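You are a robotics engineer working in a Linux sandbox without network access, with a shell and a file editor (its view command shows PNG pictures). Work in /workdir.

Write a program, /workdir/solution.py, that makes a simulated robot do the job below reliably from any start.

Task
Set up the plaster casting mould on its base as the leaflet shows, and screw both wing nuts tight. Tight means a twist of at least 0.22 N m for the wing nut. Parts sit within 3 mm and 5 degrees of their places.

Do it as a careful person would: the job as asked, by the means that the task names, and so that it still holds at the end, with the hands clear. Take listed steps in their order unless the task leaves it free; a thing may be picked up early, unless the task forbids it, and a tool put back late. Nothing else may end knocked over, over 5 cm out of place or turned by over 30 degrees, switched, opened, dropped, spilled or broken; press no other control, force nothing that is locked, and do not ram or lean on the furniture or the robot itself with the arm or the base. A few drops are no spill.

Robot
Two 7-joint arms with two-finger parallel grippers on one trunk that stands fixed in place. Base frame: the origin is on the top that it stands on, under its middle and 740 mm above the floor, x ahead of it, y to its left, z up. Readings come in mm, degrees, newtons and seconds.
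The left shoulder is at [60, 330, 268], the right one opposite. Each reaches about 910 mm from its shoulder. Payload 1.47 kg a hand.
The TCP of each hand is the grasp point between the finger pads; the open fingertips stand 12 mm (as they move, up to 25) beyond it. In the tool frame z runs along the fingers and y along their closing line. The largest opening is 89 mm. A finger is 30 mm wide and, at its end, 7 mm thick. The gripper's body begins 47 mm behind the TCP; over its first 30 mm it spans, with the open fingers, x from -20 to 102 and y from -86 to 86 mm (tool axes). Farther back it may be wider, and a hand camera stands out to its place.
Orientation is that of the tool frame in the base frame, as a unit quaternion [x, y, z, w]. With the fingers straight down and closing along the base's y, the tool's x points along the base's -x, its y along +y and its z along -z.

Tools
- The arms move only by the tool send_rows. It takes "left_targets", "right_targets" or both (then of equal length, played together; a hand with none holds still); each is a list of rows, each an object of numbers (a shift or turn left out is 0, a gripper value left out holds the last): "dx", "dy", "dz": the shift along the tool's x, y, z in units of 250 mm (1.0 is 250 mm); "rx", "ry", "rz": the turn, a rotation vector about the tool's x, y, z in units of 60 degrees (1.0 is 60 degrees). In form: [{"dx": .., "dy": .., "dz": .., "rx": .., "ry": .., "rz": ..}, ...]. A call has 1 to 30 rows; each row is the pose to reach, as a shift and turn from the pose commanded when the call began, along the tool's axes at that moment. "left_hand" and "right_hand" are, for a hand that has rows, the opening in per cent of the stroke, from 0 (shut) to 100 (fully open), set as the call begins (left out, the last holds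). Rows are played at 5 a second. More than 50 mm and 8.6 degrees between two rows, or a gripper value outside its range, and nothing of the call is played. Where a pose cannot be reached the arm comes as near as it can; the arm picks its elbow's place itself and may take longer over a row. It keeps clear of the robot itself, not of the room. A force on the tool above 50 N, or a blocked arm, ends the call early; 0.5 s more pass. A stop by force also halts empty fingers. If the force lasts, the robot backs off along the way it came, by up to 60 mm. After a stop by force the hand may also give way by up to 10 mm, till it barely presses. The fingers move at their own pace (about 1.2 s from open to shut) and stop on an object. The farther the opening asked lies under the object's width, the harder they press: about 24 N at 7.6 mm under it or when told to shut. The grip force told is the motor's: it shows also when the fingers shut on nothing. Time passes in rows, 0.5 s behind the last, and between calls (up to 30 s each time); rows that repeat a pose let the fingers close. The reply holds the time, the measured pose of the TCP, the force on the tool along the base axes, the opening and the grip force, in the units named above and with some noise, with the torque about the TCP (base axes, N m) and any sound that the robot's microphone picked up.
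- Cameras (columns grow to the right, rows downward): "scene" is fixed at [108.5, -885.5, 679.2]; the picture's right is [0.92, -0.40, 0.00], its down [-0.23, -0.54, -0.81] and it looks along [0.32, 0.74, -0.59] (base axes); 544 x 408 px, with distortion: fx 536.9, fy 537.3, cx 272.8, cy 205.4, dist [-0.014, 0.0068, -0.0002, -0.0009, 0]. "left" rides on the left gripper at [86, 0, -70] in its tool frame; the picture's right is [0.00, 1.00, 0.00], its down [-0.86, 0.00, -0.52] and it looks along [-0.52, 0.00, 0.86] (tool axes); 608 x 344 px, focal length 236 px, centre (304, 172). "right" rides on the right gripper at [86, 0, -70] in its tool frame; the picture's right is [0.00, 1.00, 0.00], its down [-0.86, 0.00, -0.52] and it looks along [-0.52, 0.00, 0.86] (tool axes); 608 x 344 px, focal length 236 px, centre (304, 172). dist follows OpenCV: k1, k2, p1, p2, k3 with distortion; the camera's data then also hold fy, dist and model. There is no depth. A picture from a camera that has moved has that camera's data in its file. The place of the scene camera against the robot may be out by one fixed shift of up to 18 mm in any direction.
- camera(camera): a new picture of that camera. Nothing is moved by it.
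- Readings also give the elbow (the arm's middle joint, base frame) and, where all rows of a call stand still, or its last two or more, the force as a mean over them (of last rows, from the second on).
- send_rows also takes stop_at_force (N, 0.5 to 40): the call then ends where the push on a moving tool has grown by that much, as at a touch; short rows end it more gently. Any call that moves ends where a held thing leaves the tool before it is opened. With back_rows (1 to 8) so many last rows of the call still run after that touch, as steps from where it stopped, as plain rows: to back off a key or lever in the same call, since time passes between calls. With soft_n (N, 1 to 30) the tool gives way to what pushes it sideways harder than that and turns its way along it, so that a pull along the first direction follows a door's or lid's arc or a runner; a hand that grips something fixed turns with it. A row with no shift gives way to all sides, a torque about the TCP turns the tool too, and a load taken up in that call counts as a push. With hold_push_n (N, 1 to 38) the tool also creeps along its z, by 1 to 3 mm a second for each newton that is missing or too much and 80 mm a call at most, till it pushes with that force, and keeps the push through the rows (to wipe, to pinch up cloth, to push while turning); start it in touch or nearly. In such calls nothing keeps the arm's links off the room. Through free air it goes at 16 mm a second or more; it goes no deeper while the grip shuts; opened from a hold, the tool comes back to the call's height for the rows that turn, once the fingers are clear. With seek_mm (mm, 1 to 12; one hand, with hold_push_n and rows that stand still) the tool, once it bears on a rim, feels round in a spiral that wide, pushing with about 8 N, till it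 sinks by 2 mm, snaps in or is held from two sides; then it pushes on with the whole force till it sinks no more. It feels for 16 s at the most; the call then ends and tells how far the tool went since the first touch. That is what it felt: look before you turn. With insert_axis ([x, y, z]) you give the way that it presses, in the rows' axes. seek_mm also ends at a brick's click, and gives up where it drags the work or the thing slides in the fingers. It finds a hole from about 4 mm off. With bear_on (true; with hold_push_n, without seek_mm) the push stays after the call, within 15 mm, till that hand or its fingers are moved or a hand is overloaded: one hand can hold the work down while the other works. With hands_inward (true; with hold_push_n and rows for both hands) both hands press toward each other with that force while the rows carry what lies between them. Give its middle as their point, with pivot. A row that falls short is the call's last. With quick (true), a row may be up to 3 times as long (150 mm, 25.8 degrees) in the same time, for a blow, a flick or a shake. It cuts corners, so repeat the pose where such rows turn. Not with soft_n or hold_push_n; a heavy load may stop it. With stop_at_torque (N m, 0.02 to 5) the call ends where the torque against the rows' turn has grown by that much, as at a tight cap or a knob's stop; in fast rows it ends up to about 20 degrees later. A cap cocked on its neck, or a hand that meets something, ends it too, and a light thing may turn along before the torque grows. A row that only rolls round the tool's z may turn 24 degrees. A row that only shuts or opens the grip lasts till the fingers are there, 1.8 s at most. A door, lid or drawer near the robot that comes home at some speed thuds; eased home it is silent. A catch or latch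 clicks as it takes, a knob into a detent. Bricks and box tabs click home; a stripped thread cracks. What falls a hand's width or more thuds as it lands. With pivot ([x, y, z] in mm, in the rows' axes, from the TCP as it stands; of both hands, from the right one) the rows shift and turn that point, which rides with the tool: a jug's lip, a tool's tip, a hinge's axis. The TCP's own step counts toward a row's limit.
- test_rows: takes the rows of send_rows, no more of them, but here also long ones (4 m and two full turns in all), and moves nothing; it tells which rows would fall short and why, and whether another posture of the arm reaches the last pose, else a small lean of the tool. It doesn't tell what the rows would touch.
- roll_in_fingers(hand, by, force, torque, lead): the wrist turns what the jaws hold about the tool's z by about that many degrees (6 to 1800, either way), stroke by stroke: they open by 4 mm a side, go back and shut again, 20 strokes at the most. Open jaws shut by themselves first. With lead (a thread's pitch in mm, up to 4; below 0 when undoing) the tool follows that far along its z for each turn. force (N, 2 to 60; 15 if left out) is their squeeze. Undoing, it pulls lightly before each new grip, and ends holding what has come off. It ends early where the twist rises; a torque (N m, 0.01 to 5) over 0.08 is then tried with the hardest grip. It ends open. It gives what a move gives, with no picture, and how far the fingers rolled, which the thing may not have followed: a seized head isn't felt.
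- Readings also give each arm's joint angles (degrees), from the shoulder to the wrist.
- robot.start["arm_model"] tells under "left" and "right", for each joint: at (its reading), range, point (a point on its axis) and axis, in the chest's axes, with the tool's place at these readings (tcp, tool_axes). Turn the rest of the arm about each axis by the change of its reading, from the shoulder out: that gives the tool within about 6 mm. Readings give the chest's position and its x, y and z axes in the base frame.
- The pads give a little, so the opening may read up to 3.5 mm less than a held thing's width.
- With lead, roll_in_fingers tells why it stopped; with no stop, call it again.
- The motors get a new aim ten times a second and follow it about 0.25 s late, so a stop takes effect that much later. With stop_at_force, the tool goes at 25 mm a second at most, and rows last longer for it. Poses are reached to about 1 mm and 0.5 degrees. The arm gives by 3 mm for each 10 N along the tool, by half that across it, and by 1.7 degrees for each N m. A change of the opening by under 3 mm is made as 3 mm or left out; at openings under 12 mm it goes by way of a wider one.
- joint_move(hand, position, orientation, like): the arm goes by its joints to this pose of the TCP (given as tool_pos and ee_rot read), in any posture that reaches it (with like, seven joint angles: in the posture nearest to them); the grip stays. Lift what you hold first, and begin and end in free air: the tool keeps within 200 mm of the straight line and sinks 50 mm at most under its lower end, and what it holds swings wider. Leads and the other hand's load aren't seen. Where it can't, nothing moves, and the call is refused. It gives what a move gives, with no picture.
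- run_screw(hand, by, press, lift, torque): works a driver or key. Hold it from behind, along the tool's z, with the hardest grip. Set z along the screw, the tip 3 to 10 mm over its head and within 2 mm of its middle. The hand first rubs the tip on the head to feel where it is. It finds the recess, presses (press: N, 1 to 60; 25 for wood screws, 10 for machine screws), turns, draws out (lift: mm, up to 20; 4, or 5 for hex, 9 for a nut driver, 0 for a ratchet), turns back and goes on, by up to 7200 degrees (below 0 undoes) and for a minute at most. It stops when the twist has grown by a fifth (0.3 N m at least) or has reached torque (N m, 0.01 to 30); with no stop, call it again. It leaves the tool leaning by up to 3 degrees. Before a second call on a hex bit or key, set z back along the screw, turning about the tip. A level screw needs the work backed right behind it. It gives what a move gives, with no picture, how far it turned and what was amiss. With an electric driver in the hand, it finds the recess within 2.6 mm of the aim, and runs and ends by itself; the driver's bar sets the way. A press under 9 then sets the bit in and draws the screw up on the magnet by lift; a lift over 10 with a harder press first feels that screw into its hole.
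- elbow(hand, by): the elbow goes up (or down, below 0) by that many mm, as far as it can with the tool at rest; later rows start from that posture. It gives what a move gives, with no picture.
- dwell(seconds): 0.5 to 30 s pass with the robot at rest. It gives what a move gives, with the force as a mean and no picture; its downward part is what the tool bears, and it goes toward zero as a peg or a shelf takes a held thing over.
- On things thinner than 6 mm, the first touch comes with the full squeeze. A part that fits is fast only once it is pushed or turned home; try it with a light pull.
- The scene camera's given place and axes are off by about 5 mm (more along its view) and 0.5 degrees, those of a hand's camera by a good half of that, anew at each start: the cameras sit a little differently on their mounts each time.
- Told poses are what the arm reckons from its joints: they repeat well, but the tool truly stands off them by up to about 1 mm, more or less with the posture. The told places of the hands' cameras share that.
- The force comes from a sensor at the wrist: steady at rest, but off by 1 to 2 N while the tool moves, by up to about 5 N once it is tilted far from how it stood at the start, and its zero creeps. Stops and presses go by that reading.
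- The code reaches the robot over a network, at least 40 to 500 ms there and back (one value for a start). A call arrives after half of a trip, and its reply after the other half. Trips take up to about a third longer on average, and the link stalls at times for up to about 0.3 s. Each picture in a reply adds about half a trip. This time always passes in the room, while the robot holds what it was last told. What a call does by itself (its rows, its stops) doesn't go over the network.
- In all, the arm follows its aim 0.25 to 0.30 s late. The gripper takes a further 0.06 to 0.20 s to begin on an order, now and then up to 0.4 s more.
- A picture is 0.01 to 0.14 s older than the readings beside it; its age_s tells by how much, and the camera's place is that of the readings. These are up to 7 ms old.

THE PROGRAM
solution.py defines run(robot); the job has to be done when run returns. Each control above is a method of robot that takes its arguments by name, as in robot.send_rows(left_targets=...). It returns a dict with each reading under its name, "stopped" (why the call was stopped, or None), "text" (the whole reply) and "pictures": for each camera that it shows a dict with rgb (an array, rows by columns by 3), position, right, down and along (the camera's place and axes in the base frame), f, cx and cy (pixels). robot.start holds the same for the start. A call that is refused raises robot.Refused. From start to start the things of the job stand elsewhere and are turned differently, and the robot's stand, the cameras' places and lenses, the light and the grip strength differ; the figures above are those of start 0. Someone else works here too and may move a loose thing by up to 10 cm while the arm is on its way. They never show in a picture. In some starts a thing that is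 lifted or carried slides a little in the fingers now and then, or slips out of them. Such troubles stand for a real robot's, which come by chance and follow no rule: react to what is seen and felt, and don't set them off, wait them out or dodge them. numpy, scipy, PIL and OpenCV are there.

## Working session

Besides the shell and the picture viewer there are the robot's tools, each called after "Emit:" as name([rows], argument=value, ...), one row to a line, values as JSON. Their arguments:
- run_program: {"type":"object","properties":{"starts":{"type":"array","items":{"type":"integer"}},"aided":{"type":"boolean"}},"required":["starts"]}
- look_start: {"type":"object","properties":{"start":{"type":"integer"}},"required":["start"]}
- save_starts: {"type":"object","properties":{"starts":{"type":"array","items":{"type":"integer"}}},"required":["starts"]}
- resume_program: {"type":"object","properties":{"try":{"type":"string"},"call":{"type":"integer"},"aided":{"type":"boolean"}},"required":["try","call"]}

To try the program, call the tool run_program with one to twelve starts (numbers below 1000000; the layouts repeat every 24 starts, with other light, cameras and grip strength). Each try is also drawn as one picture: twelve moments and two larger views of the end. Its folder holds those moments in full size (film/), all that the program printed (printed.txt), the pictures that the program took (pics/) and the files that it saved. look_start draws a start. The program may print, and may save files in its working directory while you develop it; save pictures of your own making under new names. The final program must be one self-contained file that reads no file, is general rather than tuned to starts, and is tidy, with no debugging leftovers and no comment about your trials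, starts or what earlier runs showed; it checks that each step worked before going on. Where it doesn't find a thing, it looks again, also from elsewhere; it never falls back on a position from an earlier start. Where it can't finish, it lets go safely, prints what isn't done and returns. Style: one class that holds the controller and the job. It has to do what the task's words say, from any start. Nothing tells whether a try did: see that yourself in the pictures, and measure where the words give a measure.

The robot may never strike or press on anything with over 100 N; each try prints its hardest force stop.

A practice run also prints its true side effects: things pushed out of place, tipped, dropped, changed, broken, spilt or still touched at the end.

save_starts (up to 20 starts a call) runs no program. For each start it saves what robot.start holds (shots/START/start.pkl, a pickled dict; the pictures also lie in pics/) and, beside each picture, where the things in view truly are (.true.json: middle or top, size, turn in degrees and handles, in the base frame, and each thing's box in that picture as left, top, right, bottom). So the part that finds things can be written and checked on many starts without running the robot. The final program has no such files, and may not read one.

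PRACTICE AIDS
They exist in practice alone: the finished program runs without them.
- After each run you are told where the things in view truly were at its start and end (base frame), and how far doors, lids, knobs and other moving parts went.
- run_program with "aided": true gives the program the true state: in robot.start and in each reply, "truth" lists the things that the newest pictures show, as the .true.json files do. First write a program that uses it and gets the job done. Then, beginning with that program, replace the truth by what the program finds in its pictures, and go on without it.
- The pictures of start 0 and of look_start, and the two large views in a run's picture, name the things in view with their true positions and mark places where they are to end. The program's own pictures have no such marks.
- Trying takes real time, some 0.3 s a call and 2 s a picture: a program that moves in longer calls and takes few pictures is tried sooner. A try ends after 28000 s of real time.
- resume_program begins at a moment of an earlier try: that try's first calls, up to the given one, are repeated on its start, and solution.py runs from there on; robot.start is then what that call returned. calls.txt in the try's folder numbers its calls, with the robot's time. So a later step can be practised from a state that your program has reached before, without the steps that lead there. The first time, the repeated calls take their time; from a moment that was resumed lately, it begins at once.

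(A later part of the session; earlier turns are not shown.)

Emit:
run_program(starts=[100,101,102,103,105,106,107,109], aided=true)

```text
start 100: the program ran to its end; ended at 1372 s after 683 calls; force stops 0; side effects: none; picture: runs/027_start100/film.png
truly, at the start (base frame, mm): mould base middle [209.0, -146.0, 44.0], turned -14.0 degrees; pink bead mould middle [283.0, 46.0, 10.0], turned -23.0 degrees; blue dentil mould middle [168.0, 244.0, 10.0], turned -173.0 degrees; long board middle [417.0, -115.0, 31.0], turned -90.0 degrees; long board middle [457.0, -115.0, 31.0], turned -90.0 degrees; long board middle [497.0, -115.0, 31.0], turned -90.0 degrees; end board middle [280.0, -304.0, 28.0], turned 0.0 degrees; clamp block middle [424.0, -310.0, 27.0], turned -22.0 degrees; end board middle [280.0, -346.0, 28.0], turned 0.0 degrees; clamp block middle [484.0, -392.0, 27.0], turned 145.0 degrees; wing nut middle [473.0, 22.0, 8.0], turned -83.0 degrees; wing nut middle [425.0, 144.0, 8.0], turned -178.0 degrees; mould leaflet middle [624.0, -115.0, 133.0], turned -90.0 degrees
truly, at the end (base frame, mm): mould base middle [209.0, -145.0, 44.0], turned -15.0 degrees; blue dentil mould middle [216.0, -118.0, 28.0], turned 165.0 degrees; long board middle [194.0, -202.0, 38.0], turned 165.0 degrees; long board middle [224.0, -90.0, 38.0], turned -15.0 degrees; long board middle [209.0, -146.0, 38.0], turned 165.0 degrees; end board middle [277.0, -164.0, 40.0], turned -105.0 degrees; clamp block middle [302.0, -169.0, 45.0], turned 165.0 degrees; end board middle [142.0, -128.0, 40.0], turned 75.0 degrees; clamp block middle [116.0, -120.0, 45.0], turned -15.0 degrees; wing nut middle [101.0, -116.0, 82.0], turned -61.0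 degrees; wing nut middle [317.0, -174.0, 82.0], turned -1.0 degrees; dimmer knob middle [320.0, 344.0, 7.0], turned -90.0 degrees; dimmer knob middle [260.0, 344.0, 7.0], turned -90.0 degrees; dimmer knob middle [320.0, 290.0, 7.0], turned -90.0 degrees; dimmer knob middle [260.0, 290.0, 7.0], turned -90.0 degrees; grid frame middle [363.0, 544.0, 4.0], turned -90.0 degrees
END t 1372.3 real 1154 cpu 171 setbacks 2

start 101: the program ran to its end; ended at 1207 s after 662 calls; force stops 0; side effects: none; picture: runs/027_start101/film.png
truly, at the start (base frame, mm): mould base middle [235.0, -200.0, 44.0], turned -88.0 degrees; pink bead mould middle [363.0, -12.0, 10.0], turned -6.0 degrees; blue dentil mould middle [129.0, 84.0, 10.0], turned 176.0 degrees; long board middle [417.0, -215.0, 31.0], turned -90.0 degrees; long board middle [457.0, -215.0, 31.0], turned -90.0 degrees; long board middle [497.0, -215.0, 31.0], turned -90.0 degrees; end board middle [280.0, -404.0, 28.0], turned 0.0 degrees; clamp block middle [390.0, -363.0, 27.0], turned 96.0 degrees; end board middle [280.0, -446.0, 28.0], turned 0.0 degrees; clamp block middle [461.0, -434.0, 27.0], turned 93.0 degrees; wing nut middle [489.0, -59.0, 8.0], turned 47.0 degrees; wing nut middle [372.0, -112.0, 8.0], turned -156.0 degrees; mould leaflet middle [627.0, -222.0, 133.0], turned -90.0 degrees; dimmer knob middle [260.0, 190.0, 7.0], turned -90.0 degrees
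truly, at the end (base frame, mm): mould base middle [235.0, -200.0, 44.0], turned -89.0 degrees; pink bead mould middle [207.0, -201.0, 28.0], turned 91.0 degrees; blue dentil mould middle [265.0, -200.0, 28.0], turned 91.0 degrees; long board middle [236.0, -201.0, 38.0], turned -89.0 degrees; long board middle [294.0, -199.0, 38.0], turned 91.0 degrees; long board middle [178.0, -201.0, 38.0], turned -89.0 degrees; end board middle [237.0, -271.0, 40.0], turned 1.0 degrees; clamp block middle [238.0, -296.0, 45.0], turned 90.0 degrees; end board middle [235.0, -130.0, 40.0], turned -179.0 degrees; clamp block middle [235.0, -103.0, 45.0], turned -89.0 degrees; wing nut middle [234.0, -88.0, 82.0], turned -72.0 degrees; wing nut middle [237.0, -312.0, 82.0], turned -74.0 degrees; grid frame middle [363.0, 444.0, 4.0], turned -90.0 degrees; cover plate middle [447.0, 437.0, 10.0], turned -90.0 degrees; dimmer knob middle [320.0, 244.0, 7.0], turned -90.0 degrees; dimmer knob middle [260.0, 244.0, 7.0], turned -90.0 degrees
END t 1207.1 real 1064 cpu 168 setbacks 1

start 102: the program ran to its end; ended at 1002 s after 489 calls; force stops 0; side effects: none; picture: runs/027_start102/film.png
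truly, at the start (base frame, mm): mould base middle [224.0, -51.0, 44.0], turned -22.0 degrees; pink bead mould middle [307.0, 238.0, 10.0], turned -2.0 degrees; blue dentil mould middle [175.0, 136.0, 10.0], turned -13.0 degrees; long board middle [417.0, -115.0, 31.0], turned -90.0 degrees; long board middle [457.0, -115.0, 31.0], turned -90.0 degrees; long board middle [497.0, -115.0, 31.0], turned -90.0 degrees; end board middle [280.0, -304.0, 28.0], turned 0.0 degrees; clamp block middle [445.0, -315.0, 27.0], turned 48.0 degrees; end board middle [280.0, -346.0, 28.0], turned 0.0 degrees; clamp block middle [192.0, -254.0, 27.0], turned 23.0 degrees; wing nut middle [473.0, 96.0, 8.0], turned -147.0 degrees; wing nut middle [344.0, -223.0, 8.0], turned 169.0 degrees; mould leaflet middle [621.0, -95.0, 133.0], turned -90.0 degrees
truly, at the end (base frame, mm): mould base middle [225.0, -51.0, 44.0], turned -23.0 degrees; pink bead mould middle [213.0, -77.0, 28.0], turned -23.0 degrees; blue dentil mould middle [236.0, -24.0, 28.0], turned 157.0 degrees; long board middle [224.0, -50.0, 38.0], turned 157.0 degrees; long board middle [202.0, -104.0, 38.0], turned 157.0 degrees; long board middle [247.0, 3.0, 38.0], turned -23.0 degrees; end board middle [160.0, -23.0, 40.0], turned 67.0 degrees; clamp block middle [314.0, -89.0, 45.0], turned 157.0 degrees; end board middle [290.0, -78.0, 40.0], turned -113.0 degrees; clamp block middle [135.0, -14.0, 45.0], turned -25.0 degrees; wing nut middle [121.0, -7.0, 82.0], turned 21.0 degrees; wing nut middle [328.0, -94.0, 82.0], turned 117.0 degrees; dimmer knob middle [260.0, 344.0, 7.0], turned -90.0 degrees; dimmer knob middle [260.0, 290.0, 7.0], turned -90.0 degrees; grid frame middle [363.0, 544.0, 4.0],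 turned -90.0 degrees; cover plate middle [447.0, 537.0, 10.0], turned -90.0 degrees
END t 1001.6 real 857 cpu 118 setbacks 0

start 103: the program ran to its end; ended at 512 s after 234 calls; force stops 0; side effects: none; picture: runs/027_start103/film.png
truly, at the start (base frame, mm): mould base middle [237.0, -166.0, 44.0], turned -87.0 degrees; pink bead mould middle [228.0, 21.0, 10.0], turned -3.0 degrees; long board middle [417.0, -165.0, 31.0], turned -90.0 degrees; long board middle [457.0, -165.0, 31.0], turned -90.0 degrees; long board middle [497.0, -165.0, 31.0], turned -90.0 degrees; end board middle [280.0, -354.0, 28.0], turned 0.0 degrees; clamp block middle [423.0, -338.0, 27.0], turned 114.0 degrees; end board middle [280.0, -396.0, 28.0], turned 0.0 degrees; clamp block middle [478.0, -443.0, 27.0], turned 57.0 degrees; wing nut middle [370.0, -45.0, 8.0], turned -124.0 degrees; wing nut middle [383.0, 119.0, 8.0], turned 153.0 degrees; mould leaflet middle [618.0, -155.0, 133.0], turned -91.0 degrees; dimmer knob middle [320.0, 240.0, 7.0], turned -90.0 degrees
truly, at the end (base frame, mm): mould base middle [237.0, -165.0, 44.0], turned -87.0 degrees; pink bead mould middle [208.0, -167.0, 28.0], turned -87.0 degrees; blue dentil mould middle [266.0, -164.0, 28.0], turned 94.0 degrees; long board middle [237.0, -165.0, 38.0], turned 93.0 degrees; long board middle [179.0, -168.0, 38.0], turned 93.0 degrees; long board middle [295.0, -162.0, 38.0], turned 93.0 degrees; end board middle [241.0, -235.0, 40.0], turned 3.0 degrees; clamp block middle [243.0, -262.0, 45.0], turned 93.0 degrees; end board middle [233.0, -95.0, 40.0], turned 3.0 degrees; clamp block middle [232.0, -69.0, 45.0], turned -87.0 degrees; wing nut middle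 [370.0, -45.0, 8.0], turned -124.0 degrees; wing nut middle [287.0, 108.0, 7.0], turned -110.0 degrees; dimmer knob middle [320.0, 240.0, 7.0], turned -90.0 degrees; dimmer knob middle [260.0, 240.0, 7.0], turned -90.0 degrees; dimmer knob middle [320.0, 294.0, 7.0], turned -90.0 degrees; dimmer knob middle [260.0, 294.0, 7.0], turned -90.0 degrees
CRASH
END t 511.3 real 471 cpu 92 setbacks 1

start 105: the program ran to its end; ended at 1002 s after 504 calls; force stops 0; side effects: none; picture: runs/027_start105/film.png
truly, at the start (base frame, mm): mould base middle [219.0, -106.0, 44.0], turned 163.0 degrees; pink bead mould middle [249.0, 72.0, 10.0], turned 8.0 degrees; blue dentil mould middle [187.0, 220.0, 10.0], turned 89.0 degrees; long board middle [417.0, -115.0, 31.0], turned -90.0 degrees; long board middle [457.0, -115.0, 31.0], turned -90.0 degrees; long board middle [497.0, -115.0, 31.0], turned -90.0 degrees; end board middle [280.0, -304.0, 28.0], turned 0.0 degrees; clamp block middle [431.0, -298.0, 27.0], turned -32.0 degrees; end board middle [280.0, -346.0, 28.0], turned 0.0 degrees; clamp block middle [412.0, -388.0, 27.0], turned 159.0 degrees; wing nut middle [427.0, 30.0, 8.0], turned 93.0 degrees; wing nut middle [464.0, 143.0, 8.0], turned -134.0 degrees; mould leaflet middle [618.0, -92.0, 133.0], turned -88.0 degrees
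truly, at the end (base frame, mm): mould base middle [217.0, -107.0, 44.0], turned 163.0 degrees; pink bead mould middle [209.0, -135.0, 28.0], turned 163.0 degrees; blue dentil mould middle [226.0, -80.0, 28.0], turned 163.0 degrees; long board middle [217.0, -107.0, 38.0], turned -17.0 degrees; long board middle [234.0, -52.0, 38.0], turned -17.0 degrees; long board middle [200.0, -163.0, 38.0], turned 163.0 degrees; end board middle [284.0, -127.0, 40.0], turned -107.0 degrees; clamp block middle [125.0, -79.0, 45.0], turned -17.0 degrees; end board middle [150.0, -87.0, 40.0], turned 73.0 degrees; clamp block middle [310.0, -136.0, 45.0], turned 162.0 degrees; wing nut middle [110.0, -74.0, 82.0], turned 32.0 degrees; wing nut middle [325.0, -140.0, 82.0], turned 119.0 degrees; dimmer knob middle [320.0, 344.0, 7.0], turned -90.0 degrees; dimmer knob middle [320.0, 290.0, 7.0], turned -90.0 degrees; grid frame middle [363.0, 544.0, 4.0], turned -90.0 degrees; cover plate middle [447.0, 537.0, 10.0], turned -90.0 degrees
END t 1001.8 real 878 cpu 120 setbacks 0

start 106: the program ran to its end; ended at 1900 s after 912 calls; force stops 0; side effects: none; picture: runs/027_start106/film.png
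truly, at the start (base frame, mm): mould base middle [272.0, -316.0, 44.0], turned -87.0 degrees; pink bead mould middle [360.0, -91.0, 10.0], turned 174.0 degrees; blue dentil mould middle [208.0, -39.0, 10.0], turned -171.0 degrees; long board middle [417.0, -315.0, 31.0], turned -90.0 degrees; long board middle [457.0, -315.0, 31.0], turned -90.0 degrees; long board middle [497.0, -315.0, 31.0], turned -90.0 degrees; end board middle [280.0, -504.0, 28.0], turned 0.0 degrees; clamp block middle [472.0, -588.0, 27.0], turned 24.0 degrees; end board middle [280.0, -546.0, 28.0], turned 0.0 degrees; clamp block middle [417.0, -518.0, 27.0], turned 165.0 degrees; wing nut middle [374.0, 44.0, 8.0], turned 119.0 degrees; wing nut middle [276.0, 38.0, 8.0], turned -122.0 degrees; dimmer knob middle [320.0, 90.0, 7.0], turned -90.0 degrees; dimmer knob middle [260.0, 90.0, 7.0], turned -90.0 degrees; dimmer knob middle [320.0, 144.0, 7.0], turned -90.0 degrees; dimmer knob middle [260.0, 144.0, 7.0], turned -90.0 degrees
truly, at the end (base frame, mm): mould base middle [272.0, -316.0, 44.0], turned -87.0 degrees; pink bead mould middle [243.0, -318.0, 28.0], turned 93.0 degrees; blue dentil mould middle [301.0, -315.0, 28.0], turned 93.0 degrees; long board middle [329.0, -313.0, 38.0], turned -87.0 degrees; long board middle [213.0, -319.0, 38.0], turned -87.0 degrees; long board middle [271.0, -316.0, 38.0], turned -87.0 degrees; end board middle [275.0, -386.0, 40.0], turned -177.0 degrees; clamp block middle [511.0, -601.0, 12.0], turned 54.0 degrees; end board middle [267.0, -246.0, 40.0], turned 3.0 degrees; clamp block middle [277.0, -413.0, 45.0], turned 92.0 degrees; wing nut middle [374.0, 44.0, 8.0], turned 119.0 degrees; wing nut middle [276.0, 38.0, 8.0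], turned -122.0 degrees; mould leaflet middle [624.0, -315.0, 133.0], turned -90.0 degrees; cover plate middle [447.0, 337.0, 10.0], turned -90.0 degrees; switch leaflet middle [624.0, 340.0, 133.0], turned -90.0 degrees; dimmer knob middle [320.0, 144.0, 7.0], turned -90.0 degrees
CRASH
END t 1899.4 real 1192 cpu 168 setbacks 5

start 107: the program ran to its end; ended at 1071 s after 556 calls; force stops 0; side effects: none; picture: runs/027_start107/film.png
truly, at the start (base frame, mm): mould base middle [218.0, -80.0, 44.0], turned -10.0 degrees; pink bead mould middle [334.0, 84.0, 10.0], turned -5.0 degrees; blue dentil mould middle [239.0, 193.0, 10.0], turned 142.0 degrees; long board middle [417.0, -115.0, 31.0], turned -90.0 degrees; long board middle [457.0, -115.0, 31.0], turned -90.0 degrees; long board middle [497.0, -115.0, 31.0], turned -90.0 degrees; end board middle [280.0, -304.0, 28.0], turned 0.0 degrees; clamp block middle [422.0, -325.0, 27.0], turned -157.0 degrees; end board middle [280.0, -346.0, 28.0], turned 0.0 degrees; clamp block middle [389.0, -394.0, 27.0], turned 48.0 degrees; wing nut middle [380.0, 185.0, 8.0], turned -90.0 degrees; wing nut middle [458.0, 90.0, 8.0], turned -11.0 degrees; mould leaflet middle [620.0, -95.0, 133.0], turned -90.0 degrees
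truly, at the end (base frame, mm): mould base middle [217.0, -78.0, 44.0], turned -11.0 degrees; pink bead mould middle [211.0, -106.0, 28.0], turned -11.0 degrees; blue dentil mould middle [222.0, -50.0, 28.0], turned 170.0 degrees; long board middle [217.0, -78.0, 38.0], turned -11.0 degrees; long board middle [206.0, -135.0, 38.0], turned -11.0 degrees; long board middle [228.0, -21.0, 38.0], turned -11.0 degrees; end board middle [148.0, -65.0, 40.0], turned 79.0 degrees; clamp block middle [123.0, -60.0, 45.0], turned -11.0 degrees; end board middle [287.0, -91.0, 40.0], turned 79.0 degrees; clamp block middle [312.0, -96.0, 45.0], turned 169.0 degrees; wing nut middle [107.0, -57.0, 82.0], turned 6.0 degrees; wing nut middle [327.0, -99.0, 82.0], turned -49.0 degrees; dimmer knob middle [320.0, 344.0, 7.0], turned -90.0 degrees; dimmer knob middle [260.0, 344.0, 7.0], turned -90.0 degrees; dimmer knob middle [320.0, 290.0, 7.0], turned -90.0 degrees; dimmer knob middle [260.0, 290.0, 7.0], turned -90.0 degrees
END t 1071.2 real 959 cpu 136 setbacks 0

start 109: the program ran to its end; ended at 1062 s after 475 calls; force stops 0; side effects: none; picture: runs/027_start109/film.png
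truly, at the start (base frame, mm): mould base middle [257.0, -169.0, 44.0], turned 109.0 degrees; pink bead mould middle [265.0, 27.0, 10.0], turned 0.0 degrees; blue dentil mould middle [141.0, 140.0, 10.0], turned 108.0 degrees; long board middle [417.0, -165.0, 31.0], turned -90.0 degrees; long board middle [457.0, -165.0, 31.0], turned -90.0 degrees; long board middle [497.0, -165.0, 31.0], turned -90.0 degrees; end board middle [280.0, -354.0, 28.0], turned 0.0 degrees; clamp block middle [438.0, -305.0, 27.0], turned 170.0 degrees; end board middle [280.0, -396.0, 28.0], turned 0.0 degrees; clamp block middle [406.0, -436.0, 27.0], turned -166.0 degrees; wing nut middle [426.0, 82.0, 8.0], turned 21.0 degrees; wing nut middle [455.0, 196.0, 8.0], turned 13.0 degrees; mould leaflet middle [622.0, -164.0, 133.0], turned -89.0 degrees; dimmer knob middle [320.0, 240.0, 7.0], turned -90.0 degrees; dimmer knob middle [260.0, 240.0, 7.0], turned -90.0 degrees
truly, at the end (base frame, mm): mould base middle [256.0, -170.0, 44.0], turned 108.0 degrees; pink bead mould middle [228.0, -180.0, 28.0], turned 108.0 degrees; blue dentil mould middle [283.0, -161.0, 28.0], turned -72.0 degrees; long board middle [256.0, -170.0, 38.0], turned -72.0 degrees; long board middle [200.0, -188.0, 38.0], turned 108.0 degrees; long board middle [311.0, -153.0, 38.0], turned -72.0 degrees; end board middle [234.0, -103.0, 40.0], turned -162.0 degrees; clamp block middle [287.0, -262.0, 45.0], turned 108.0 degrees; end board middle [278.0, -238.0, 40.0], turned 18.0 degrees; clamp block middle [227.0, -78.0, 45.0], turned -72.0 degrees; wing nut middle [291.0, -277.0, 82.0], turned 68.0 degrees; wing nut middle [222.0, -64.0, 82.0], turned 67.0 degrees; dimmer knob middle [320.0, 294.0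, 7.0], turned -90.0 degrees; dimmer knob middle [260.0, 294.0, 7.0], turned -90.0 degrees; grid frame middle [363.0, 494.0, 4.0], turned -90.0 degrees; cover plate middle [447.0, 487.0, 10.0], turned -90.0 degrees
END t 1062.1 real 892 cpu 112 setbacks 0
```

```bash
cd /workdir; awk 'NR%6==0' /tmp/mem.log | head -12; for s in 100 101 102 103 105 106 107 109; do echo "== $s"; grep -E "Setback|REFUSED|t=|tight|CONFIRM wing|Error" runs/027_start$s/log.txt | cut -c1-170; done; tail -22 runs/027_start103/log.txt | cut -c1-170
```

```text
19:28:55 2110 1873 17 6.93
19:30:56 2286 1697 17 6.95
19:32:56 2314 1670 17 4.81
19:34:56 2287 1697 17 2.95
19:36:56 2060 1924 15 1.79
19:38:57 2056 1927 15 0.97
19:40:57 2075 1909 15 0.85
19:42:57 1331 2653 9 0.34
19:44:57 1075 2908 7 0.15
19:46:57 825 3159 5 0.14
== 100
   REFUSED joint_move it found no way there; nothing moved
Setback: the wing nut doesn't go into its place
Setback: the wing nut doesn't go into its place
#539 CONFIRM wing nut [ 0.9 -0.6  4.6  0.  -0.1  0.3] q0.55 t 1091.3
tight True
   REFUSED joint_move it found no way there; nothing moved
#679 CONFIRM wing nut [-0.6  0.   1.3 -0.   0.4  0.1] q0.59 t 1366.0
tight True
== 101
   REFUSED joint_move it found no way there; nothing moved
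   #30 t=55.9 send_rows ['left hand out of reach, approached as far as the arm can: row 1 (row 1: the arm would meet the other arm; short by 9.0 mm and 0.0 degrees)', 'st
   #31 t=62.2 joint_move ['stops so far: 1']
   #33 t=86.3 send_rows ['stops so far: 1']
   #34 t=87.3 send_rows ['stops so far: 1']
   #35 t=91.7 joint_move ['stops so far: 1']
   #37 t=98.7 send_rows ['stops so far: 1']
   #39 t=100.1 send_rows ['stops so far: 1']
   #40 t=103.3 send_rows ['stops so far: 1']
   #41 t=105.2 send_rows ['stops so far: 1']
   #42 t=107.2 send_rows ['stops so far: 1']
   #43 t=109.7 joint_move ['stops so far: 1']
   #45 t=117.0 send_rows ['stops so far: 1']
   #47 t=119.7 send_rows ['stops so far: 1']
   #48 t=121.8 send_rows ['stops so far: 1']
   #49 t=122.6 send_rows ['stops so far: 1']
   #50 t=123.8 send_rows ['stops so far: 1']
   #51 t=124.8 send_rows ['stops so far: 1']
   #53 t=127.9 send_rows ['stops so far: 1']
   #54 t=129.4 send_rows ['stops so far: 1']
   #55 t=132.5 joint_move ['stops so far: 1']
   #57 t=139.5 send_rows ['stops so far: 1']
   #59 t=140.8 send_rows ['stops so far: 1']
   #60 t=143.7 send_rows ['stops so far: 1']
   #61 t=146.0 send_rows ['stops so far: 1']
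   #62 t=147.8 send_rows ['stops so far: 1']
   #63 t=151.0 joint_move ['stops so far: 1']
   #65 t=158.0 send_rows ['stops so far: 1']
   #67 t=160.9 send_rows ['stops so far: 1']
   #68 t=162.5 send_rows ['stops so far: 1']
   #69 t=163.3 send_rows ['stops so far: 1']
   #70 t=164.5 send_rows ['stops so far: 1']
   #71 t=165.6 send_rows ['stops so far: 1']
   #73 t=170.0 send_rows ['stops so far: 1']
   #74 t=171.5 send_rows ['stops so far: 1']
   #75 t=173.1 joint_move ['stops so far: 1']
   #77 t=178.9 send_rows ['stops so far: 1']
   #79 t=180.6 send_rows ['stops so far: 1']
   #80 t=184.0 send_rows ['stops so far: 1']
   #81 t=185.4 send_rows ['stops so far: 1']
   #82 t=187.3 send_rows ['stops so far: 1']
   #83 t=188.9 joint_move ['stops so far: 1']
   #85 t=195.3 send_rows ['stops so far: 1']
   #87 t=197.7 send_rows ['stops so far: 1']
   #88 t=199.2 send_rows ['stops so far: 1']
   #89 t=200.0 send_rows ['stops so far: 1']
   #91 t=202.0 send_rows ['stops so far: 1']
   #92 t=205.6 send_rows ['stops so far: 1']
   #93 t=206.6 send_rows ['stops so far: 1']
   #94 t=207.6 send_rows ['stops so far: 1']
   #96 t=211.9 send_rows ['stops so far: 1']
   #97 t=213.1 send_rows ['stops so far: 1']
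   #98 t=215.7 joint_move ['stops so far: 1']
   #99 t=218.8 joint_move ['stops so far: 1']
   #101 t=225.4 send_rows ['stops so far: 1']
   #103 t=227.1 send_rows ['stops so far: 1']
   #104 t=230.3 send_rows ['stops so far: 1']
   #105 t=231.7 send_rows ['stops so far: 1']
   #106 t=233.2 send_rows ['stops so far: 1']
   #107 t=235.0 joint_move ['stops so far: 1']
   #109 t=241.2 send_rows ['stops so far: 1']
   #111 t=243.6 send_rows ['stops so far: 1']
   #112 t=246.2 send_rows ['stops so far: 1']
   #113 t=247.0 send_rows ['stops so far: 1']
   #114 t=248.9 send_rows ['stops so far: 1']
   #115 t=250.2 send_rows ['stops so far: 1']
   #116 t=251.2 send_rows ['stops so far: 1']
   #118 t=254.2 send_rows ['stops so far: 1']
   #119 t=255.4 send_rows ['stops so far: 1']
   #120 t=257.1 joint_move ['stops so far: 1']
   #122 t=262.9 send_rows ['stops so far: 1']
   #124 t=264.6 send_rows ['stops so far: 1']
   #125 t=268.0 send_rows ['stops so far: 1']
   #126 t=269.4 send_rows ['stops so far: 1']
   #127 t=271.2 send_rows ['stops so far: 1']
   #128 t=275.7 joint_move ['stops so far: 1']
   #130 t=282.1 send_rows ['stops so far: 1']
   #132 t=284.6 send_rows ['stops so far: 1']
   #133 t=287.1 send_rows ['stops so far: 1']
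   #134 t=287.9 send_rows ['stops so far: 1']
   #135 t=290.0 send_rows ['stops so far: 1']
   #136 t=291.2 send_rows ['stops so far: 1']
   #137 t=292.2 send_rows ['stops so far: 1']
   #139 t=295.1 send_rows ['stops so far: 1']
   #140 t=296.3 send_rows ['stops so far: 1']
   #141 t=299.7 joint_move ['stops so far: 1']
   #143 t=305.7 send_rows ['stops so far: 1']
   #145 t=307.4 send_rows ['stops so far: 1']
   #146 t=310.8 send_rows ['stops so far: 1']
   #147 t=312.1 send_rows ['stops so far: 1']
   #148 t=313.9 send_rows ['stops so far: 1']
   #149 t=315.4 joint_move ['stops so far: 1']
   #151 t=321.1 send_rows ['stops so far: 1']
   #153 t=323.8 send_rows ['stops so far: 1']
   #154 t=327.6 send_rows ['stops so far: 1']
   #155 t=331.0 send_rows ['stops so far: 1']
   #156 t=332.2 send_rows ['stops so far: 1']
   #157 t=333.4 send_rows ['stops so far: 1']
   #159 t=336.4 send_rows ['stops so far: 1']
   #160 t=337.6 send_rows ['stops so far: 1']
   #161 t=341.1 joint_move ['stops so far: 1']
   #163 t=346.8 send_rows ['stops so far: 1']
   #165 t=348.2 send_rows ['stops so far: 1']
   #166 t=351.6 send_rows ['stops so far: 1']
   #167 t=353.1 send_rows ['stops so far: 1']
   #168 t=354.9 send_rows ['stops so far: 1']
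   #169 t=357.7 joint_move ['stops so far: 1']
   #171 t=363.2 send_rows ['stops so far: 1']
   #173 t=365.7 send_rows ['stops so far: 1']
   #174 t=369.5 send_rows ['stops so far: 1']
   #175 t=370.9 send_rows ['stops so far: 1']
   #176 t=371.9 send_rows ['stops so far: 1']
   #178 t=374.2 send_rows ['stops so far: 1']
   #179 t=377.9 send_rows ['stops so far: 1']
   #180 t=379.3 send_rows ['stops so far: 1']
   #181 t=380.3 send_rows ['stops so far: 1']
   #183 t=382.4 send_rows ['stops so far: 1']
   #184 t=386.2 send_rows ['stops so far: 1']
   #185 t=389.7 send_rows ['stops so far: 1']
   #186 t=390.9 send_rows ['stops so far: 1']
   #187 t=391.9 send_rows ['stops so far: 1']
   #189 t=395.0 send_rows ['stops so far: 1']
   #190 t=396.2 send_rows ['stops so far: 1']
   #191 t=400.0 joint_move ['stops so far: 1']
   #193 t=405.6 send_rows ['stops so far: 1']
   #195 t=406.9 send_rows ['stops so far: 1']
   #196 t=410.3 send_rows ['stops so far: 1']
   #197 t=411.7 send_rows ['stops so far: 1']
   #198 t=413.5 send_rows ['stops so far: 1']
   #199 t=415.1 joint_move ['stops so far: 1']
   #201 t=418.9 send_rows ['stops so far: 1']
   #203 t=421.6 send_rows ['stops so far: 1']
   #204 t=428.5 send_rows ['stops so far: 1']
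   #205 t=429.7 send_rows ['stops so far: 1']
   #206 t=430.7 send_rows ['stops so far: 1']
   #208 t=433.0 send_rows ['stops so far: 1']
   #209 t=434.2 send_rows ['stops so far: 1']
   #210 t=437.4 joint_move ['stops so far: 1']
   #212 t=443.0 send_rows ['stops so far: 1']
   #214 t=444.4 send_rows ['stops so far: 1']
   #215 t=447.8 send_rows ['stops so far: 1']
   #216 t=449.2 send_rows ['stops so far: 1']
   #217 t=450.9 send_rows ['stops so far: 1']
   #218 t=453.9 joint_move ['stops so far: 1']
   #220 t=458.1 send_rows ['stops so far: 1']
   #222 t=460.7 send_rows ['stops so far: 1']
   #223 t=467.5 send_rows ['stops so far: 1']
   #224 t=468.7 send_rows ['stops so far: 1']
   #225 t=469.7 send_rows ['stops so far: 1']
   #227 t=479.6 send_rows ['stops so far: 1']
   #228 t=480.8 send_rows ['stops so far: 1']
   #229 t=483.7 joint_move ['stops so far: 1']
   #231 t=490.9 send_rows ['stops so far: 1']
   #233 t=492.6 send_rows ['stops so far: 1']
   #234 t=495.6 send_rows ['stops so far: 1']
   #235 t=497.2 send_rows ['stops so far: 1']
   #236 t=499.2 send_rows ['stops so far: 1']
   #237 t=501.7 joint_move ['stops so far: 1']
   #239 t=507.5 send_rows ['stops so far: 1']
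   #241 t=509.8 send_rows ['stops so far: 1']
   #242 t=514.2 send_rows ['stops so far: 1']
   #243 t=515.8 send_rows ['stops so far: 1']
   #244 t=517.6 send_rows ['stops so far: 1']
   #245 t=522.8 send_rows ['stops so far: 1']
   #246 t=525.6 joint_move ['stops so far: 1']
   #247 t=528.0 joint_move ['stops so far: 1']
   #249 t=535.3 send_rows ['stops so far: 1']
   #251 t=536.9 send_rows ['stops so far: 1']
   #252 t=540.1 send_rows ['stops so far: 1']
   #253 t=541.5 send_rows ['stops so far: 1']
   #254 t=543.5 send_rows ['stops so far: 1']
   #255 t=546.1 joint_move ['stops so far: 1']
   #257 t=552.1 send_rows ['stops so far: 1']
   #259 t=554.4 send_rows ['stops so far: 1']
   #260 t=558.6 send_rows ['stops so far: 1']
   #261 t=559.8 send_rows ['stops so far: 1']
   #262 t=561.8 send_rows ['stops so far: 1']
   #263 t=563.3 send_rows ['stops so far: 1']
   #264 t=566.8 joint_move ['stops so far: 1']
   #265 t=570.3 joint_move ['stops so far: 1']
   #267 t=572.5 joint_move ['stops so far: 1']
   #269 t=579.6 send_rows ['stops so far: 1']
   #271 t=581.1 send_rows ['stops so far: 1']
   #272 t=584.3 send_rows ['stops so far: 1']
   #273 t=585.7 send_rows ['stops so far: 1']
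   #274 t=587.7 send_rows ['stops so far: 1']
   #275 t=592.7 joint_move ['stops so far: 1']
   #277 t=597.7 send_rows ['stops so far: 1']
   #279 t=600.5 send_rows ['stops so far: 1']
   #280 t=602.2 send_rows ['stops so far: 1']
   #281 t=603.0 send_rows ['stops so far: 1']
   #283 t=605.4 send_rows ['stops so far: 1']
   #284 t=606.6 send_rows ['stops so far: 1']
   #285 t=607.4 send_rows ['stops so far: 1']
   #287 t=609.7 send_rows ['stops so far: 1']
   #288 t=610.9 send_rows ['stops so far: 1']
   #289 t=611.8 send_rows ['stops so far: 1']
   #291 t=614.0 send_rows ['stops so far: 1']
   #292 t=615.2 send_rows ['stops so far: 1']
   #293 t=616.0 send_rows ['stops so far: 1']
   #295 t=618.2 send_rows ['stops so far: 1']
   #296 t=619.5 send_rows ['stops so far: 1']
   #297 t=620.3 send_rows ['stops so far: 1']
   #299 t=622.7 send_rows ['stops so far: 1']
   #300 t=623.8 send_rows ['stops so far: 1']
   #301 t=624.6 send_rows ['stops so far: 1']
   #303 t=626.9 send_rows ['stops so far: 1']
   #304 t=628.0 send_rows ['stops so far: 1']
   #305 t=628.7 send_rows ['stops so far: 1']
   #307 t=631.0 send_rows ['stops so far: 1']
   #308 t=632.2 send_rows ['stops so far: 1']
   #309 t=633.0 send_rows ['stops so far: 1']
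   #311 t=635.3 send_rows ['stops so far: 1']
   #312 t=636.4 send_rows ['stops so far: 1']
   #313 t=637.2 send_rows ['stops so far: 1']
   #315 t=639.4 send_rows ['stops so far: 1']
   #316 t=640.5 send_rows ['stops so far: 1']
   #317 t=641.3 send_rows ['stops so far: 1']
   #319 t=643.7 send_rows ['stops so far: 1']
   #320 t=644.8 send_rows ['stops so far: 1']
   #321 t=645.6 send_rows ['stops so far: 1']
   #323 t=647.9 send_rows ['stops so far: 1']
   #324 t=649.0 send_rows ['stops so far: 1']
   #325 t=649.8 send_rows ['stops so far: 1']
   #327 t=652.1 send_rows ['stops so far: 1']
   #328 t=653.4 send_rows ['stops so far: 1']
   #329 t=654.1 send_rows ['stops so far: 1']
Setback: the wing nut doesn't go into its place
   #330 t=655.4 send_rows ['stops so far: 1']
   #331 t=660.2 joint_move ['stops so far: 1']
   #333 t=666.1 send_rows ['stops so far: 1']
   #335 t=668.4 send_rows ['stops so far: 1']
   #336 t=672.8 send_rows ['stops so far: 1']
   #337 t=674.1 send_rows ['stops so far: 1']
   #338 t=676.1 send_rows ['stops so far: 1']
   #339 t=677.6 send_rows ['stops so far: 1']
   #340 t=681.9 joint_move ['stops so far: 1']
   #342 t=689.0 send_rows ['stops so far: 1']
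   #344 t=690.5 send_rows ['stops so far: 1']
   #345 t=693.7 send_rows ['stops so far: 1']
   #346 t=695.1 send_rows ['stops so far: 1']
   #347 t=697.1 send_rows ['stops so far: 1']
   #348 t=699.8 joint_move ['stops so far: 1']
   #350 t=705.0 send_rows ['stops so far: 1']
   #352 t=707.9 send_rows ['stops so far: 1']
   #353 t=709.3 send_rows ['stops so far: 1']
   #354 t=710.1 send_rows ['stops so far: 1']
   #356 t=712.5 send_rows ['stops so far: 1']
   #357 t=713.6 send_rows ['stops so far: 1']
   #358 t=714.4 send_rows ['stops so far: 1']
   #360 t=716.7 send_rows ['stops so far: 1']
   #361 t=717.9 send_rows ['stops so far: 1']
   #362 t=718.7 send_rows ['stops so far: 1']
   #364 t=720.9 send_rows ['stops so far: 1']
   #365 t=722.1 send_rows ['stops so far: 1']
   #366 t=722.9 send_rows ['stops so far: 1']
   #368 t=725.2 send_rows ['stops so far: 1']
   #369 t=726.4 send_rows ['stops so far: 1']
   #370 t=727.1 send_rows ['stops so far: 1']
   #372 t=729.4 send_rows ['stops so far: 1']
   #373 t=730.5 send_rows ['stops so far: 1']
   #374 t=731.3 send_rows ['stops so far: 1']
   #376 t=733.5 send_rows ['stops so far: 1']
   #377 t=734.9 send_rows ['stops so far: 1']
   #378 t=735.7 send_rows ['stops so far: 1']
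   #380 t=738.0 send_rows ['stops so far: 1']
   #381 t=739.5 send_rows ['stops so far: 1']
   #382 t=740.3 send_rows ['stops so far: 1']
   #384 t=742.4 send_rows ['stops so far: 1']
   #385 t=743.9 send_rows ['stops so far: 1']
   #386 t=744.6 send_rows ['stops so far: 1']
   #388 t=747.0 send_rows ['stops so far: 1']
   #389 t=748.6 send_rows ['stops so far: 1']
   #390 t=749.4 send_rows ['stops so far: 1']
   #392 t=751.8 send_rows ['stops so far: 1']
   #393 t=754.1 send_rows ['stops so far: 1']
   #394 t=758.6 send_rows ['stops so far: 1']
   #395 t=760.9 send_rows ['stops so far: 1']
   #396 t=763.6 send_rows ['stops so far: 1']
   #397 t=764.4 send_rows ['stops so far: 1']
   #398 t=766.0 send_rows ['stops so far: 1']
   #399 t=771.2 send_rows ['stops so far: 1']
   #400 t=773.0 send_rows ['stops so far: 1']
   #401 t=775.5 send_rows ['stops so far: 1']
   #402 t=776.3 send_rows ['stops so far: 1']
   #403 t=777.7 send_rows ['stops so far: 1']
   #404 t=780.9 send_rows ['stops so far: 1']
   #405 t=782.7 send_rows ['stops so far: 1']
   #406 t=785.1 send_rows ['stops so far: 1']
   #407 t=785.9 send_rows ['stops so far: 1']
   #408 t=787.5 send_rows ['stops so far: 1']
   #409 t=790.1 send_rows ['stops so far: 1']
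   #410 t=791.9 send_rows ['stops so far: 1']
   #411 t=794.4 send_rows ['stops so far: 1']
   #412 t=795.3 send_rows ['stops so far: 1']
   #413 t=796.9 send_rows ['stops so far: 1']
   #414 t=799.7 send_rows ['stops so far: 1']
   #415 t=801.1 send_rows ['stops so far: 1']
   #416 t=803.7 send_rows ['stops so far: 1']
   #417 t=804.5 send_rows ['stops so far: 1']
   #418 t=806.0 send_rows ['stops so far: 1']
   #419 t=808.8 send_rows ['stops so far: 1']
   #420 t=810.2 send_rows ['stops so far: 1']
   #421 t=812.6 send_rows ['stops so far: 1']
   #422 t=813.4 send_rows ['stops so far: 1']
   #423 t=815.0 send_rows ['stops so far: 1']
   #424 t=817.4 send_rows ['stops so far: 1']
   #425 t=818.8 send_rows ['stops so far: 1']
   #426 t=821.3 send_rows ['stops so far: 1']
   #427 t=822.1 send_rows ['stops so far: 1']
   #428 t=823.7 send_rows ['stops so far: 1']
   #429 t=825.9 send_rows ['stops so far: 1']
   #430 t=827.3 send_rows ['stops so far: 1']
   #431 t=829.6 send_rows ['stops so far: 1']
   #432 t=830.4 send_rows ['stops so far: 1']
   #433 t=832.0 send_rows ['stops so far: 1']
   #434 t=834.2 send_rows ['stops so far: 1']
   #435 t=835.6 send_rows ['stops so far: 1']
   #436 t=838.0 send_rows ['stops so far: 1']
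   #437 t=838.8 send_rows ['stops so far: 1']
   #438 t=840.4 send_rows ['stops so far: 1']
   #439 t=842.5 send_rows ['stops so far: 1']
   #440 t=844.0 send_rows ['stops so far: 1']
   #441 t=846.4 send_rows ['stops so far: 1']
   #442 t=847.2 send_rows ['stops so far: 1']
   #443 t=848.8 send_rows ['stops so far: 1']
   #444 t=851.0 send_rows ['stops so far: 1']
   #445 t=852.4 send_rows ['stops so far: 1']
   #446 t=854.8 send_rows ['stops so far: 1']
   #447 t=855.6 send_rows ['stops so far: 1']
   #448 t=857.0 send_rows ['stops so far: 1']
   #449 t=859.2 send_rows ['stops so far: 1']
   #450 t=860.6 send_rows ['stops so far: 1']
   #451 t=863.0 send_rows ['stops so far: 1']
   #452 t=863.8 send_rows ['stops so far: 1']
   #453 t=865.2 send_rows ['stops so far: 1']
   #454 t=866.3 send_rows ['stops so far: 1']
   #455 t=867.4 dwell ['stops so far: 1']
   #456 t=868.4 dwell ['stops so far: 1']
   #457 t=869.5 dwell ['stops so far: 1']
   #458 t=870.6 dwell ['stops so far: 1']
   #459 t=871.6 send_rows ['stops so far: 1']
   #460 t=872.7 dwell ['stops so far: 1']
   #461 t=873.8 dwell ['stops so far: 1']
   #462 t=874.9 dwell ['stops so far: 1']
   #463 t=875.9 dwell ['stops so far: 1']
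   #464 t=876.9 send_rows ['stops so far: 1']
   #465 t=878.0 dwell ['stops so far: 1']
   #466 t=879.1 dwell ['stops so far: 1']
   #467 t=880.2 dwell ['stops so far: 1']
   #468 t=881.3 dwell ['stops so far: 1']
   #469 t=882.3 send_rows ['stops so far: 1']
   #470 t=883.4 dwell ['stops so far: 1']
   #471 t=884.4 dwell ['stops so far: 1']
   #472 t=885.5 dwell ['stops so far: 1']
   #473 t=886.6 dwell ['stops so far: 1']
   #474 t=887.6 send_rows ['stops so far: 1']
   #475 t=888.7 dwell ['stops so far: 1']
   #476 t=889.8 dwell ['stops so far: 1']
   #477 t=890.9 dwell ['stops so far: 1']
   #478 t=892.0 dwell ['stops so far: 1']
   #479 t=893.0 send_rows ['stops so far: 1']
   #480 t=894.0 dwell ['stops so far: 1']
   #481 t=895.1 dwell ['stops so far: 1']
   #482 t=896.2 dwell ['stops so far: 1']
   #483 t=897.3 dwell ['stops so far: 1']
   #484 t=898.1 send_rows ['stops so far: 1']
   #485 t=899.2 dwell ['stops so far: 1']
   #486 t=900.3 dwell ['stops so far: 1']
   #487 t=901.4 dwell ['stops so far: 1']
   #488 t=902.4 dwell ['stops so far: 1']
   #489 t=903.2 send_rows ['stops so far: 1']
   #490 t=904.3 dwell ['stops so far: 1']
   #491 t=905.4 dwell ['stops so far: 1']
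   #492 t=906.5 dwell ['stops so far: 1']
   #493 t=907.5 dwell ['stops so far: 1']
   #494 t=908.3 send_rows ['stops so far: 1']
   #495 t=909.4 dwell ['stops so far: 1']
   #496 t=910.5 dwell ['stops so far: 1']
   #497 t=911.6 dwell ['stops so far: 1']
   #498 t=912.7 dwell ['stops so far: 1']
   #499 t=914.1 send_rows ['stops so far: 1']
   #500 t=915.1 send_rows ['stops so far: 1']
#501 CONFIRM wing nut [-1.2  0.   0.6  0.   0.4  0.5] q0.50 t 915.1
tight True
   #502 t=924.7 send_rows ['stops so far: 1']
   #503 t=926.0 send_rows ['stops so far: 1']
   #504 t=928.7 joint_move ['stops so far: 1']
   #506 t=936.0 send_rows ['stops so far: 1']
   #508 t=937.6 send_rows ['stops so far: 1']
   #509 t=940.8 send_rows ['stops so far: 1']
   #510 t=942.2 send_rows ['stops so far: 1']
   #511 t=944.1 send_rows ['stops so far: 1']
   #512 t=949.2 joint_move ['stops so far: 1']
   #514 t=955.2 send_rows ['stops so far: 1']
   #516 t=957.6 send_rows ['stops so far: 1']
   #517 t=961.9 send_rows ['stops so far: 1']
   #518 t=963.1 send_rows ['stops so far: 1']
   #519 t=965.1 send_rows ['stops so far: 1']
   #520 t=970.4 send_rows ['stops so far: 1']
   #521 t=974.6 joint_move ['stops so far: 1']
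   #523 t=982.0 send_rows ['stops so far: 1']
   #525 t=983.6 send_rows ['stops so far: 1']
   #526 t=986.8 send_rows ['stops so far: 1']
   #527 t=988.2 send_rows ['stops so far: 1']
   #528 t=990.2 send_rows ['stops so far: 1']
   #529 t=992.9 joint_move ['stops so far: 1']
   #531 t=998.8 send_rows ['stops so far: 1']
   #533 t=1001.1 send_rows ['stops so far: 1']
   #534 t=1005.6 send_rows ['stops so far: 1']
   #535 t=1006.8 send_rows ['stops so far: 1']
   #536 t=1008.9 send_rows ['stops so far: 1']
   #537 t=1010.6 send_rows ['stops so far: 1']
   #538 t=1013.7 joint_move ['stops so far: 1']
   #540 t=1016.1 joint_move ['stops so far: 1']
   #542 t=1023.3 send_rows ['stops so far: 1']
   #544 t=1025.0 send_rows ['stops so far: 1']
   #545 t=1028.2 send_rows ['stops so far: 1']
   #546 t=1029.6 send_rows ['stops so far: 1']
   #547 t=1031.6 send_rows ['stops so far: 1']
   #548 t=1034.2 joint_move ['stops so far: 1']
   #550 t=1039.7 send_rows ['stops so far: 1']
   #552 t=1042.6 send_rows ['stops so far: 1']
   #553 t=1043.9 send_rows ['stops so far: 1']
   #554 t=1044.7 send_rows ['stops so far: 1']
   #556 t=1047.3 send_rows ['stops so far: 1']
   #557 t=1048.6 send_rows ['stops so far: 1']
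   #558 t=1049.4 send_rows ['stops so far: 1']
   #560 t=1051.9 send_rows ['stops so far: 1']
   #561 t=1054.0 send_rows ['stops so far: 1']
   #562 t=1058.0 send_rows ['stops so far: 1']
   #563 t=1059.4 send_rows ['stops so far: 1']
   #564 t=1061.8 send_rows ['stops so far: 1']
   #565 t=1062.6 send_rows ['stops so far: 1']
   #566 t=1064.2 send_rows ['stops so far: 1']
   #567 t=1068.2 send_rows ['stops so far: 1']
   #568 t=1070.0 send_rows ['stops so far: 1']
   #569 t=1072.4 send_rows ['stops so far: 1']
   #570 t=1073.2 send_rows ['stops so far: 1']
   #571 t=1074.8 send_rows ['stops so far: 1']
   #572 t=1077.2 send_rows ['stops so far: 1']
   #573 t=1078.6 send_rows ['stops so far: 1']
   #574 t=1081.0 send_rows ['stops so far: 1']
   #575 t=1081.8 send_rows ['stops so far: 1']
   #576 t=1083.4 send_rows ['stops so far: 1']
   #577 t=1086.5 send_rows ['stops so far: 1']
   #578 t=1087.9 send_rows ['stops so far: 1']
   #579 t=1090.3 send_rows ['stops so far: 1']
   #580 t=1091.1 send_rows ['stops so far: 1']
   #581 t=1092.7 send_rows ['stops so far: 1']
   #582 t=1095.3 send_rows ['stops so far: 1']
   #583 t=1097.1 send_rows ['stops so far: 1']
   #584 t=1099.5 send_rows ['stops so far: 1']
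   #585 t=1100.3 send_rows ['stops so far: 1']
   #586 t=1101.9 send_rows ['stops so far: 1']
   #587 t=1104.1 send_rows ['stops so far: 1']
   #588 t=1105.5 send_rows ['stops so far: 1']
   #589 t=1107.9 send_rows ['stops so far: 1']
   #590 t=1108.7 send_rows ['stops so far: 1']
   #591 t=1110.3 send_rows ['stops so far: 1']
   #592 t=1112.7 send_rows ['stops so far: 1']
   #593 t=1114.1 send_rows ['stops so far: 1']
   #594 t=1116.5 send_rows ['stops so far: 1']
   #595 t=1117.3 send_rows ['stops so far: 1']
   #596 t=1118.7 send_rows ['stops so far: 1']
   #597 t=1120.9 send_rows ['stops so far: 1']
   #598 t=1122.3 send_rows ['stops so far: 1']
   #599 t=1124.7 send_rows ['stops so far: 1']
   #600 t=1125.5 send_rows ['stops so far: 1']
   #601 t=1127.0 send_rows ['stops so far: 1']
   #602 t=1129.6 send_rows ['stops so far: 1']
   #603 t=1131.0 send_rows ['stops so far: 1']
   #604 t=1133.4 send_rows ['stops so far: 1']
   #605 t=1134.2 send_rows ['stops so far: 1']
   #606 t=1135.8 send_rows ['stops so far: 1']
   #607 t=1138.4 send_rows ['stops so far: 1']
   #608 t=1139.8 send_rows ['stops so far: 1']
   #609 t=1142.2 send_rows ['stops so far: 1']
   #610 t=1143.0 send_rows ['stops so far: 1']
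   #611 t=1144.4 send_rows ['stops so far: 1']
   #612 t=1146.6 send_rows ['stops so far: 1']
   #613 t=1148.1 send_rows ['stops so far: 1']
   #614 t=1150.5 send_rows ['stops so far: 1']
   #615 t=1151.3 send_rows ['stops so far: 1']
   #616 t=1152.9 send_rows ['stops so far: 1']
   #617 t=1155.3 send_rows ['stops so far: 1']
   #618 t=1157.1 send_rows ['stops so far: 1']
   #619 t=1159.5 send_rows ['stops so far: 1']
   #620 t=1160.3 send_rows ['stops so far: 1']
   #621 t=1161.9 send_rows ['stops so far: 1']
   #622 t=1163.0 send_rows ['stops so far: 1']
   #623 t=1164.1 dwell ['stops so far: 1']
   #624 t=1165.2 dwell ['stops so far: 1']
   #625 t=1166.2 dwell ['stops so far: 1']
   #626 t=1167.3 dwell ['stops so far: 1']
   #627 t=1168.3 send_rows ['stops so far: 1']
   #628 t=1169.4 dwell ['stops so far: 1']
   #629 t=1170.5 dwell ['stops so far: 1']
   #630 t=1171.6 dwell ['stops so far: 1']
   #631 t=1172.7 dwell ['stops so far: 1']
   #632 t=1173.7 send_rows ['stops so far: 1']
   #633 t=1174.7 dwell ['stops so far: 1']
   #634 t=1175.8 dwell ['stops so far: 1']
   #635 t=1176.9 dwell ['stops so far: 1']
   #636 t=1178.0 dwell ['stops so far: 1']
   #637 t=1179.0 send_rows ['stops so far: 1']
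   #638 t=1180.1 dwell ['stops so far: 1']
   #639 t=1181.2 dwell ['stops so far: 1']
   #640 t=1182.2 dwell ['stops so far: 1']
   #641 t=1183.3 dwell ['stops so far: 1']
   #642 t=1184.3 send_rows ['stops so far: 1']
   #643 t=1185.4 dwell ['stops so far: 1']
   #644 t=1186.5 dwell ['stops so far: 1']
   #645 t=1187.6 dwell ['stops so far: 1']
   #646 t=1188.7 dwell ['stops so far: 1']
   #647 t=1189.5 send_rows ['stops so far: 1']
   #648 t=1190.5 dwell ['stops so far: 1']
   #649 t=1191.6 dwell ['stops so far: 1']
   #650 t=1192.7 dwell ['stops so far: 1']
   #651 t=1193.8 dwell ['stops so far: 1']
   #652 t=1194.6 send_rows ['stops so far: 1']
   #653 t=1195.7 dwell ['stops so far: 1']
   #654 t=1196.8 dwell ['stops so far: 1']
   #655 t=1197.8 dwell ['stops so far: 1']
   #656 t=1198.9 dwell ['stops so far: 1']
   #657 t=1200.3 send_rows ['stops so far: 1']
   #658 t=1201.3 send_rows ['stops so far: 1']
#659 CONFIRM wing nut [ 0.1 -0.2  1.6  0.   0.4  0.3] q0.53 t 1201.3
tight True
   #660 t=1204.2 send_rows ['stops so far: 1']
   #661 t=1207.1 joint_move ['stops so far: 1']
== 102
#358 CONFIRM wing nut [ 0.1  0.1  0.  -0.  -0.2  0.1] q0.48 t 751.3
tight True
   REFUSED joint_move it found no way there; nothing moved
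   REFUSED joint_move it found no way there; nothing moved
#485 CONFIRM wing nut [ 2.3 -1.7  3.7 -0.  -0.1  0.2] q0.53 t 996.0
tight True
== 103
   #226 t=496.7 send_rows ['heard: thud', 'stopped in row 3 (right hand): the held thing left the tool; the commanded pose is now the measured one']
Setback: something is in the hand's way
    raise RuntimeError("something is in the hand's way")
RuntimeError: something is in the hand's way
    raise RuntimeError(f"the {load.part.kind.name} slipped out of the fingers")
RuntimeError: the wing nut slipped out of the fingers
== 105
#375 CONFIRM wing nut [ 0.3  0.5  0.4 -0.  -0.3  0.3] q0.50 t 760.2
tight True
#502 CONFIRM wing nut [ 1.2 -1.9  2.3  0.   0.1 -0. ] q0.50 t 996.4
tight True
== 106
   #188 t=425.1 send_rows ['stopped in row 5 (right hand): the held thing left the tool; the commanded pose is now the measured one']
Setback: the clamp slipped out of the fingers
Setback: no grip brings the clamp to its place
Setback: no grip brings the clamp to its place
Setback: no grip brings the clamp to its place
Setback: the grip on the clamp failed
    raise RuntimeError("given up")
RuntimeError: given up
== 107
   REFUSED joint_move it found no way there; nothing moved
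   REFUSED joint_move it found no way there; nothing moved
   REFUSED joint_move it found no way there; nothing moved
   REFUSED joint_move it found no way there; nothing moved
   REFUSED joint_move it found no way there; nothing moved
#418 CONFIRM wing nut [-1.1 -0.7  0.3 -0.  -0.2  0.5] q0.56 t 819.4
tight True
#549 CONFIRM wing nut [ 0.9 -0.4  0.9 -0.   0.1  0.4] q0.52 t 1066.2
tight True
== 109
#347 CONFIRM wing nut [ 0.3  0.3  0.   0.1 -0.2  0. ] q0.49 t 798.1
tight True
#473 CONFIRM wing nut [-0.4 -2.1  3.   0.  -0.3  0.7] q0.53 t 1055.1
tight True

During handling of the above exception, another exception occurred:

Traceback (most recent call last):
  File "solution.py", line 1318, in run
    try: job.do_job()
         ~~~~~~~~~~^^
  File "solution.py", line 1255, in do_job
    self.persist(action, kind, seat)
    ~~~~~~~~~~~~^^^^^^^^^^^^^^^^^^^^
  File "solution.py", line 1247, in persist
    self.set_down([self.load.source])
    ~~~~~~~~~~~~~^^^^^^^^^^^^^^^^^^^^
  File "solution.py", line 1039, in set_down
    goal = goals[self.carry_to(goals)]
                 ~~~~~~~~~~~~~^^^^^^^
  File "solution.py", line 1024, in carry_to
    self.check_load()
    ~~~~~~~~~~~~~~~^^
  File "solution.py", line 1004, in check_load
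    raise RuntimeError(f"the {load.part.kind.name} slipped out of the fingers")
RuntimeError: the wing nut slipped out of the fingers
```

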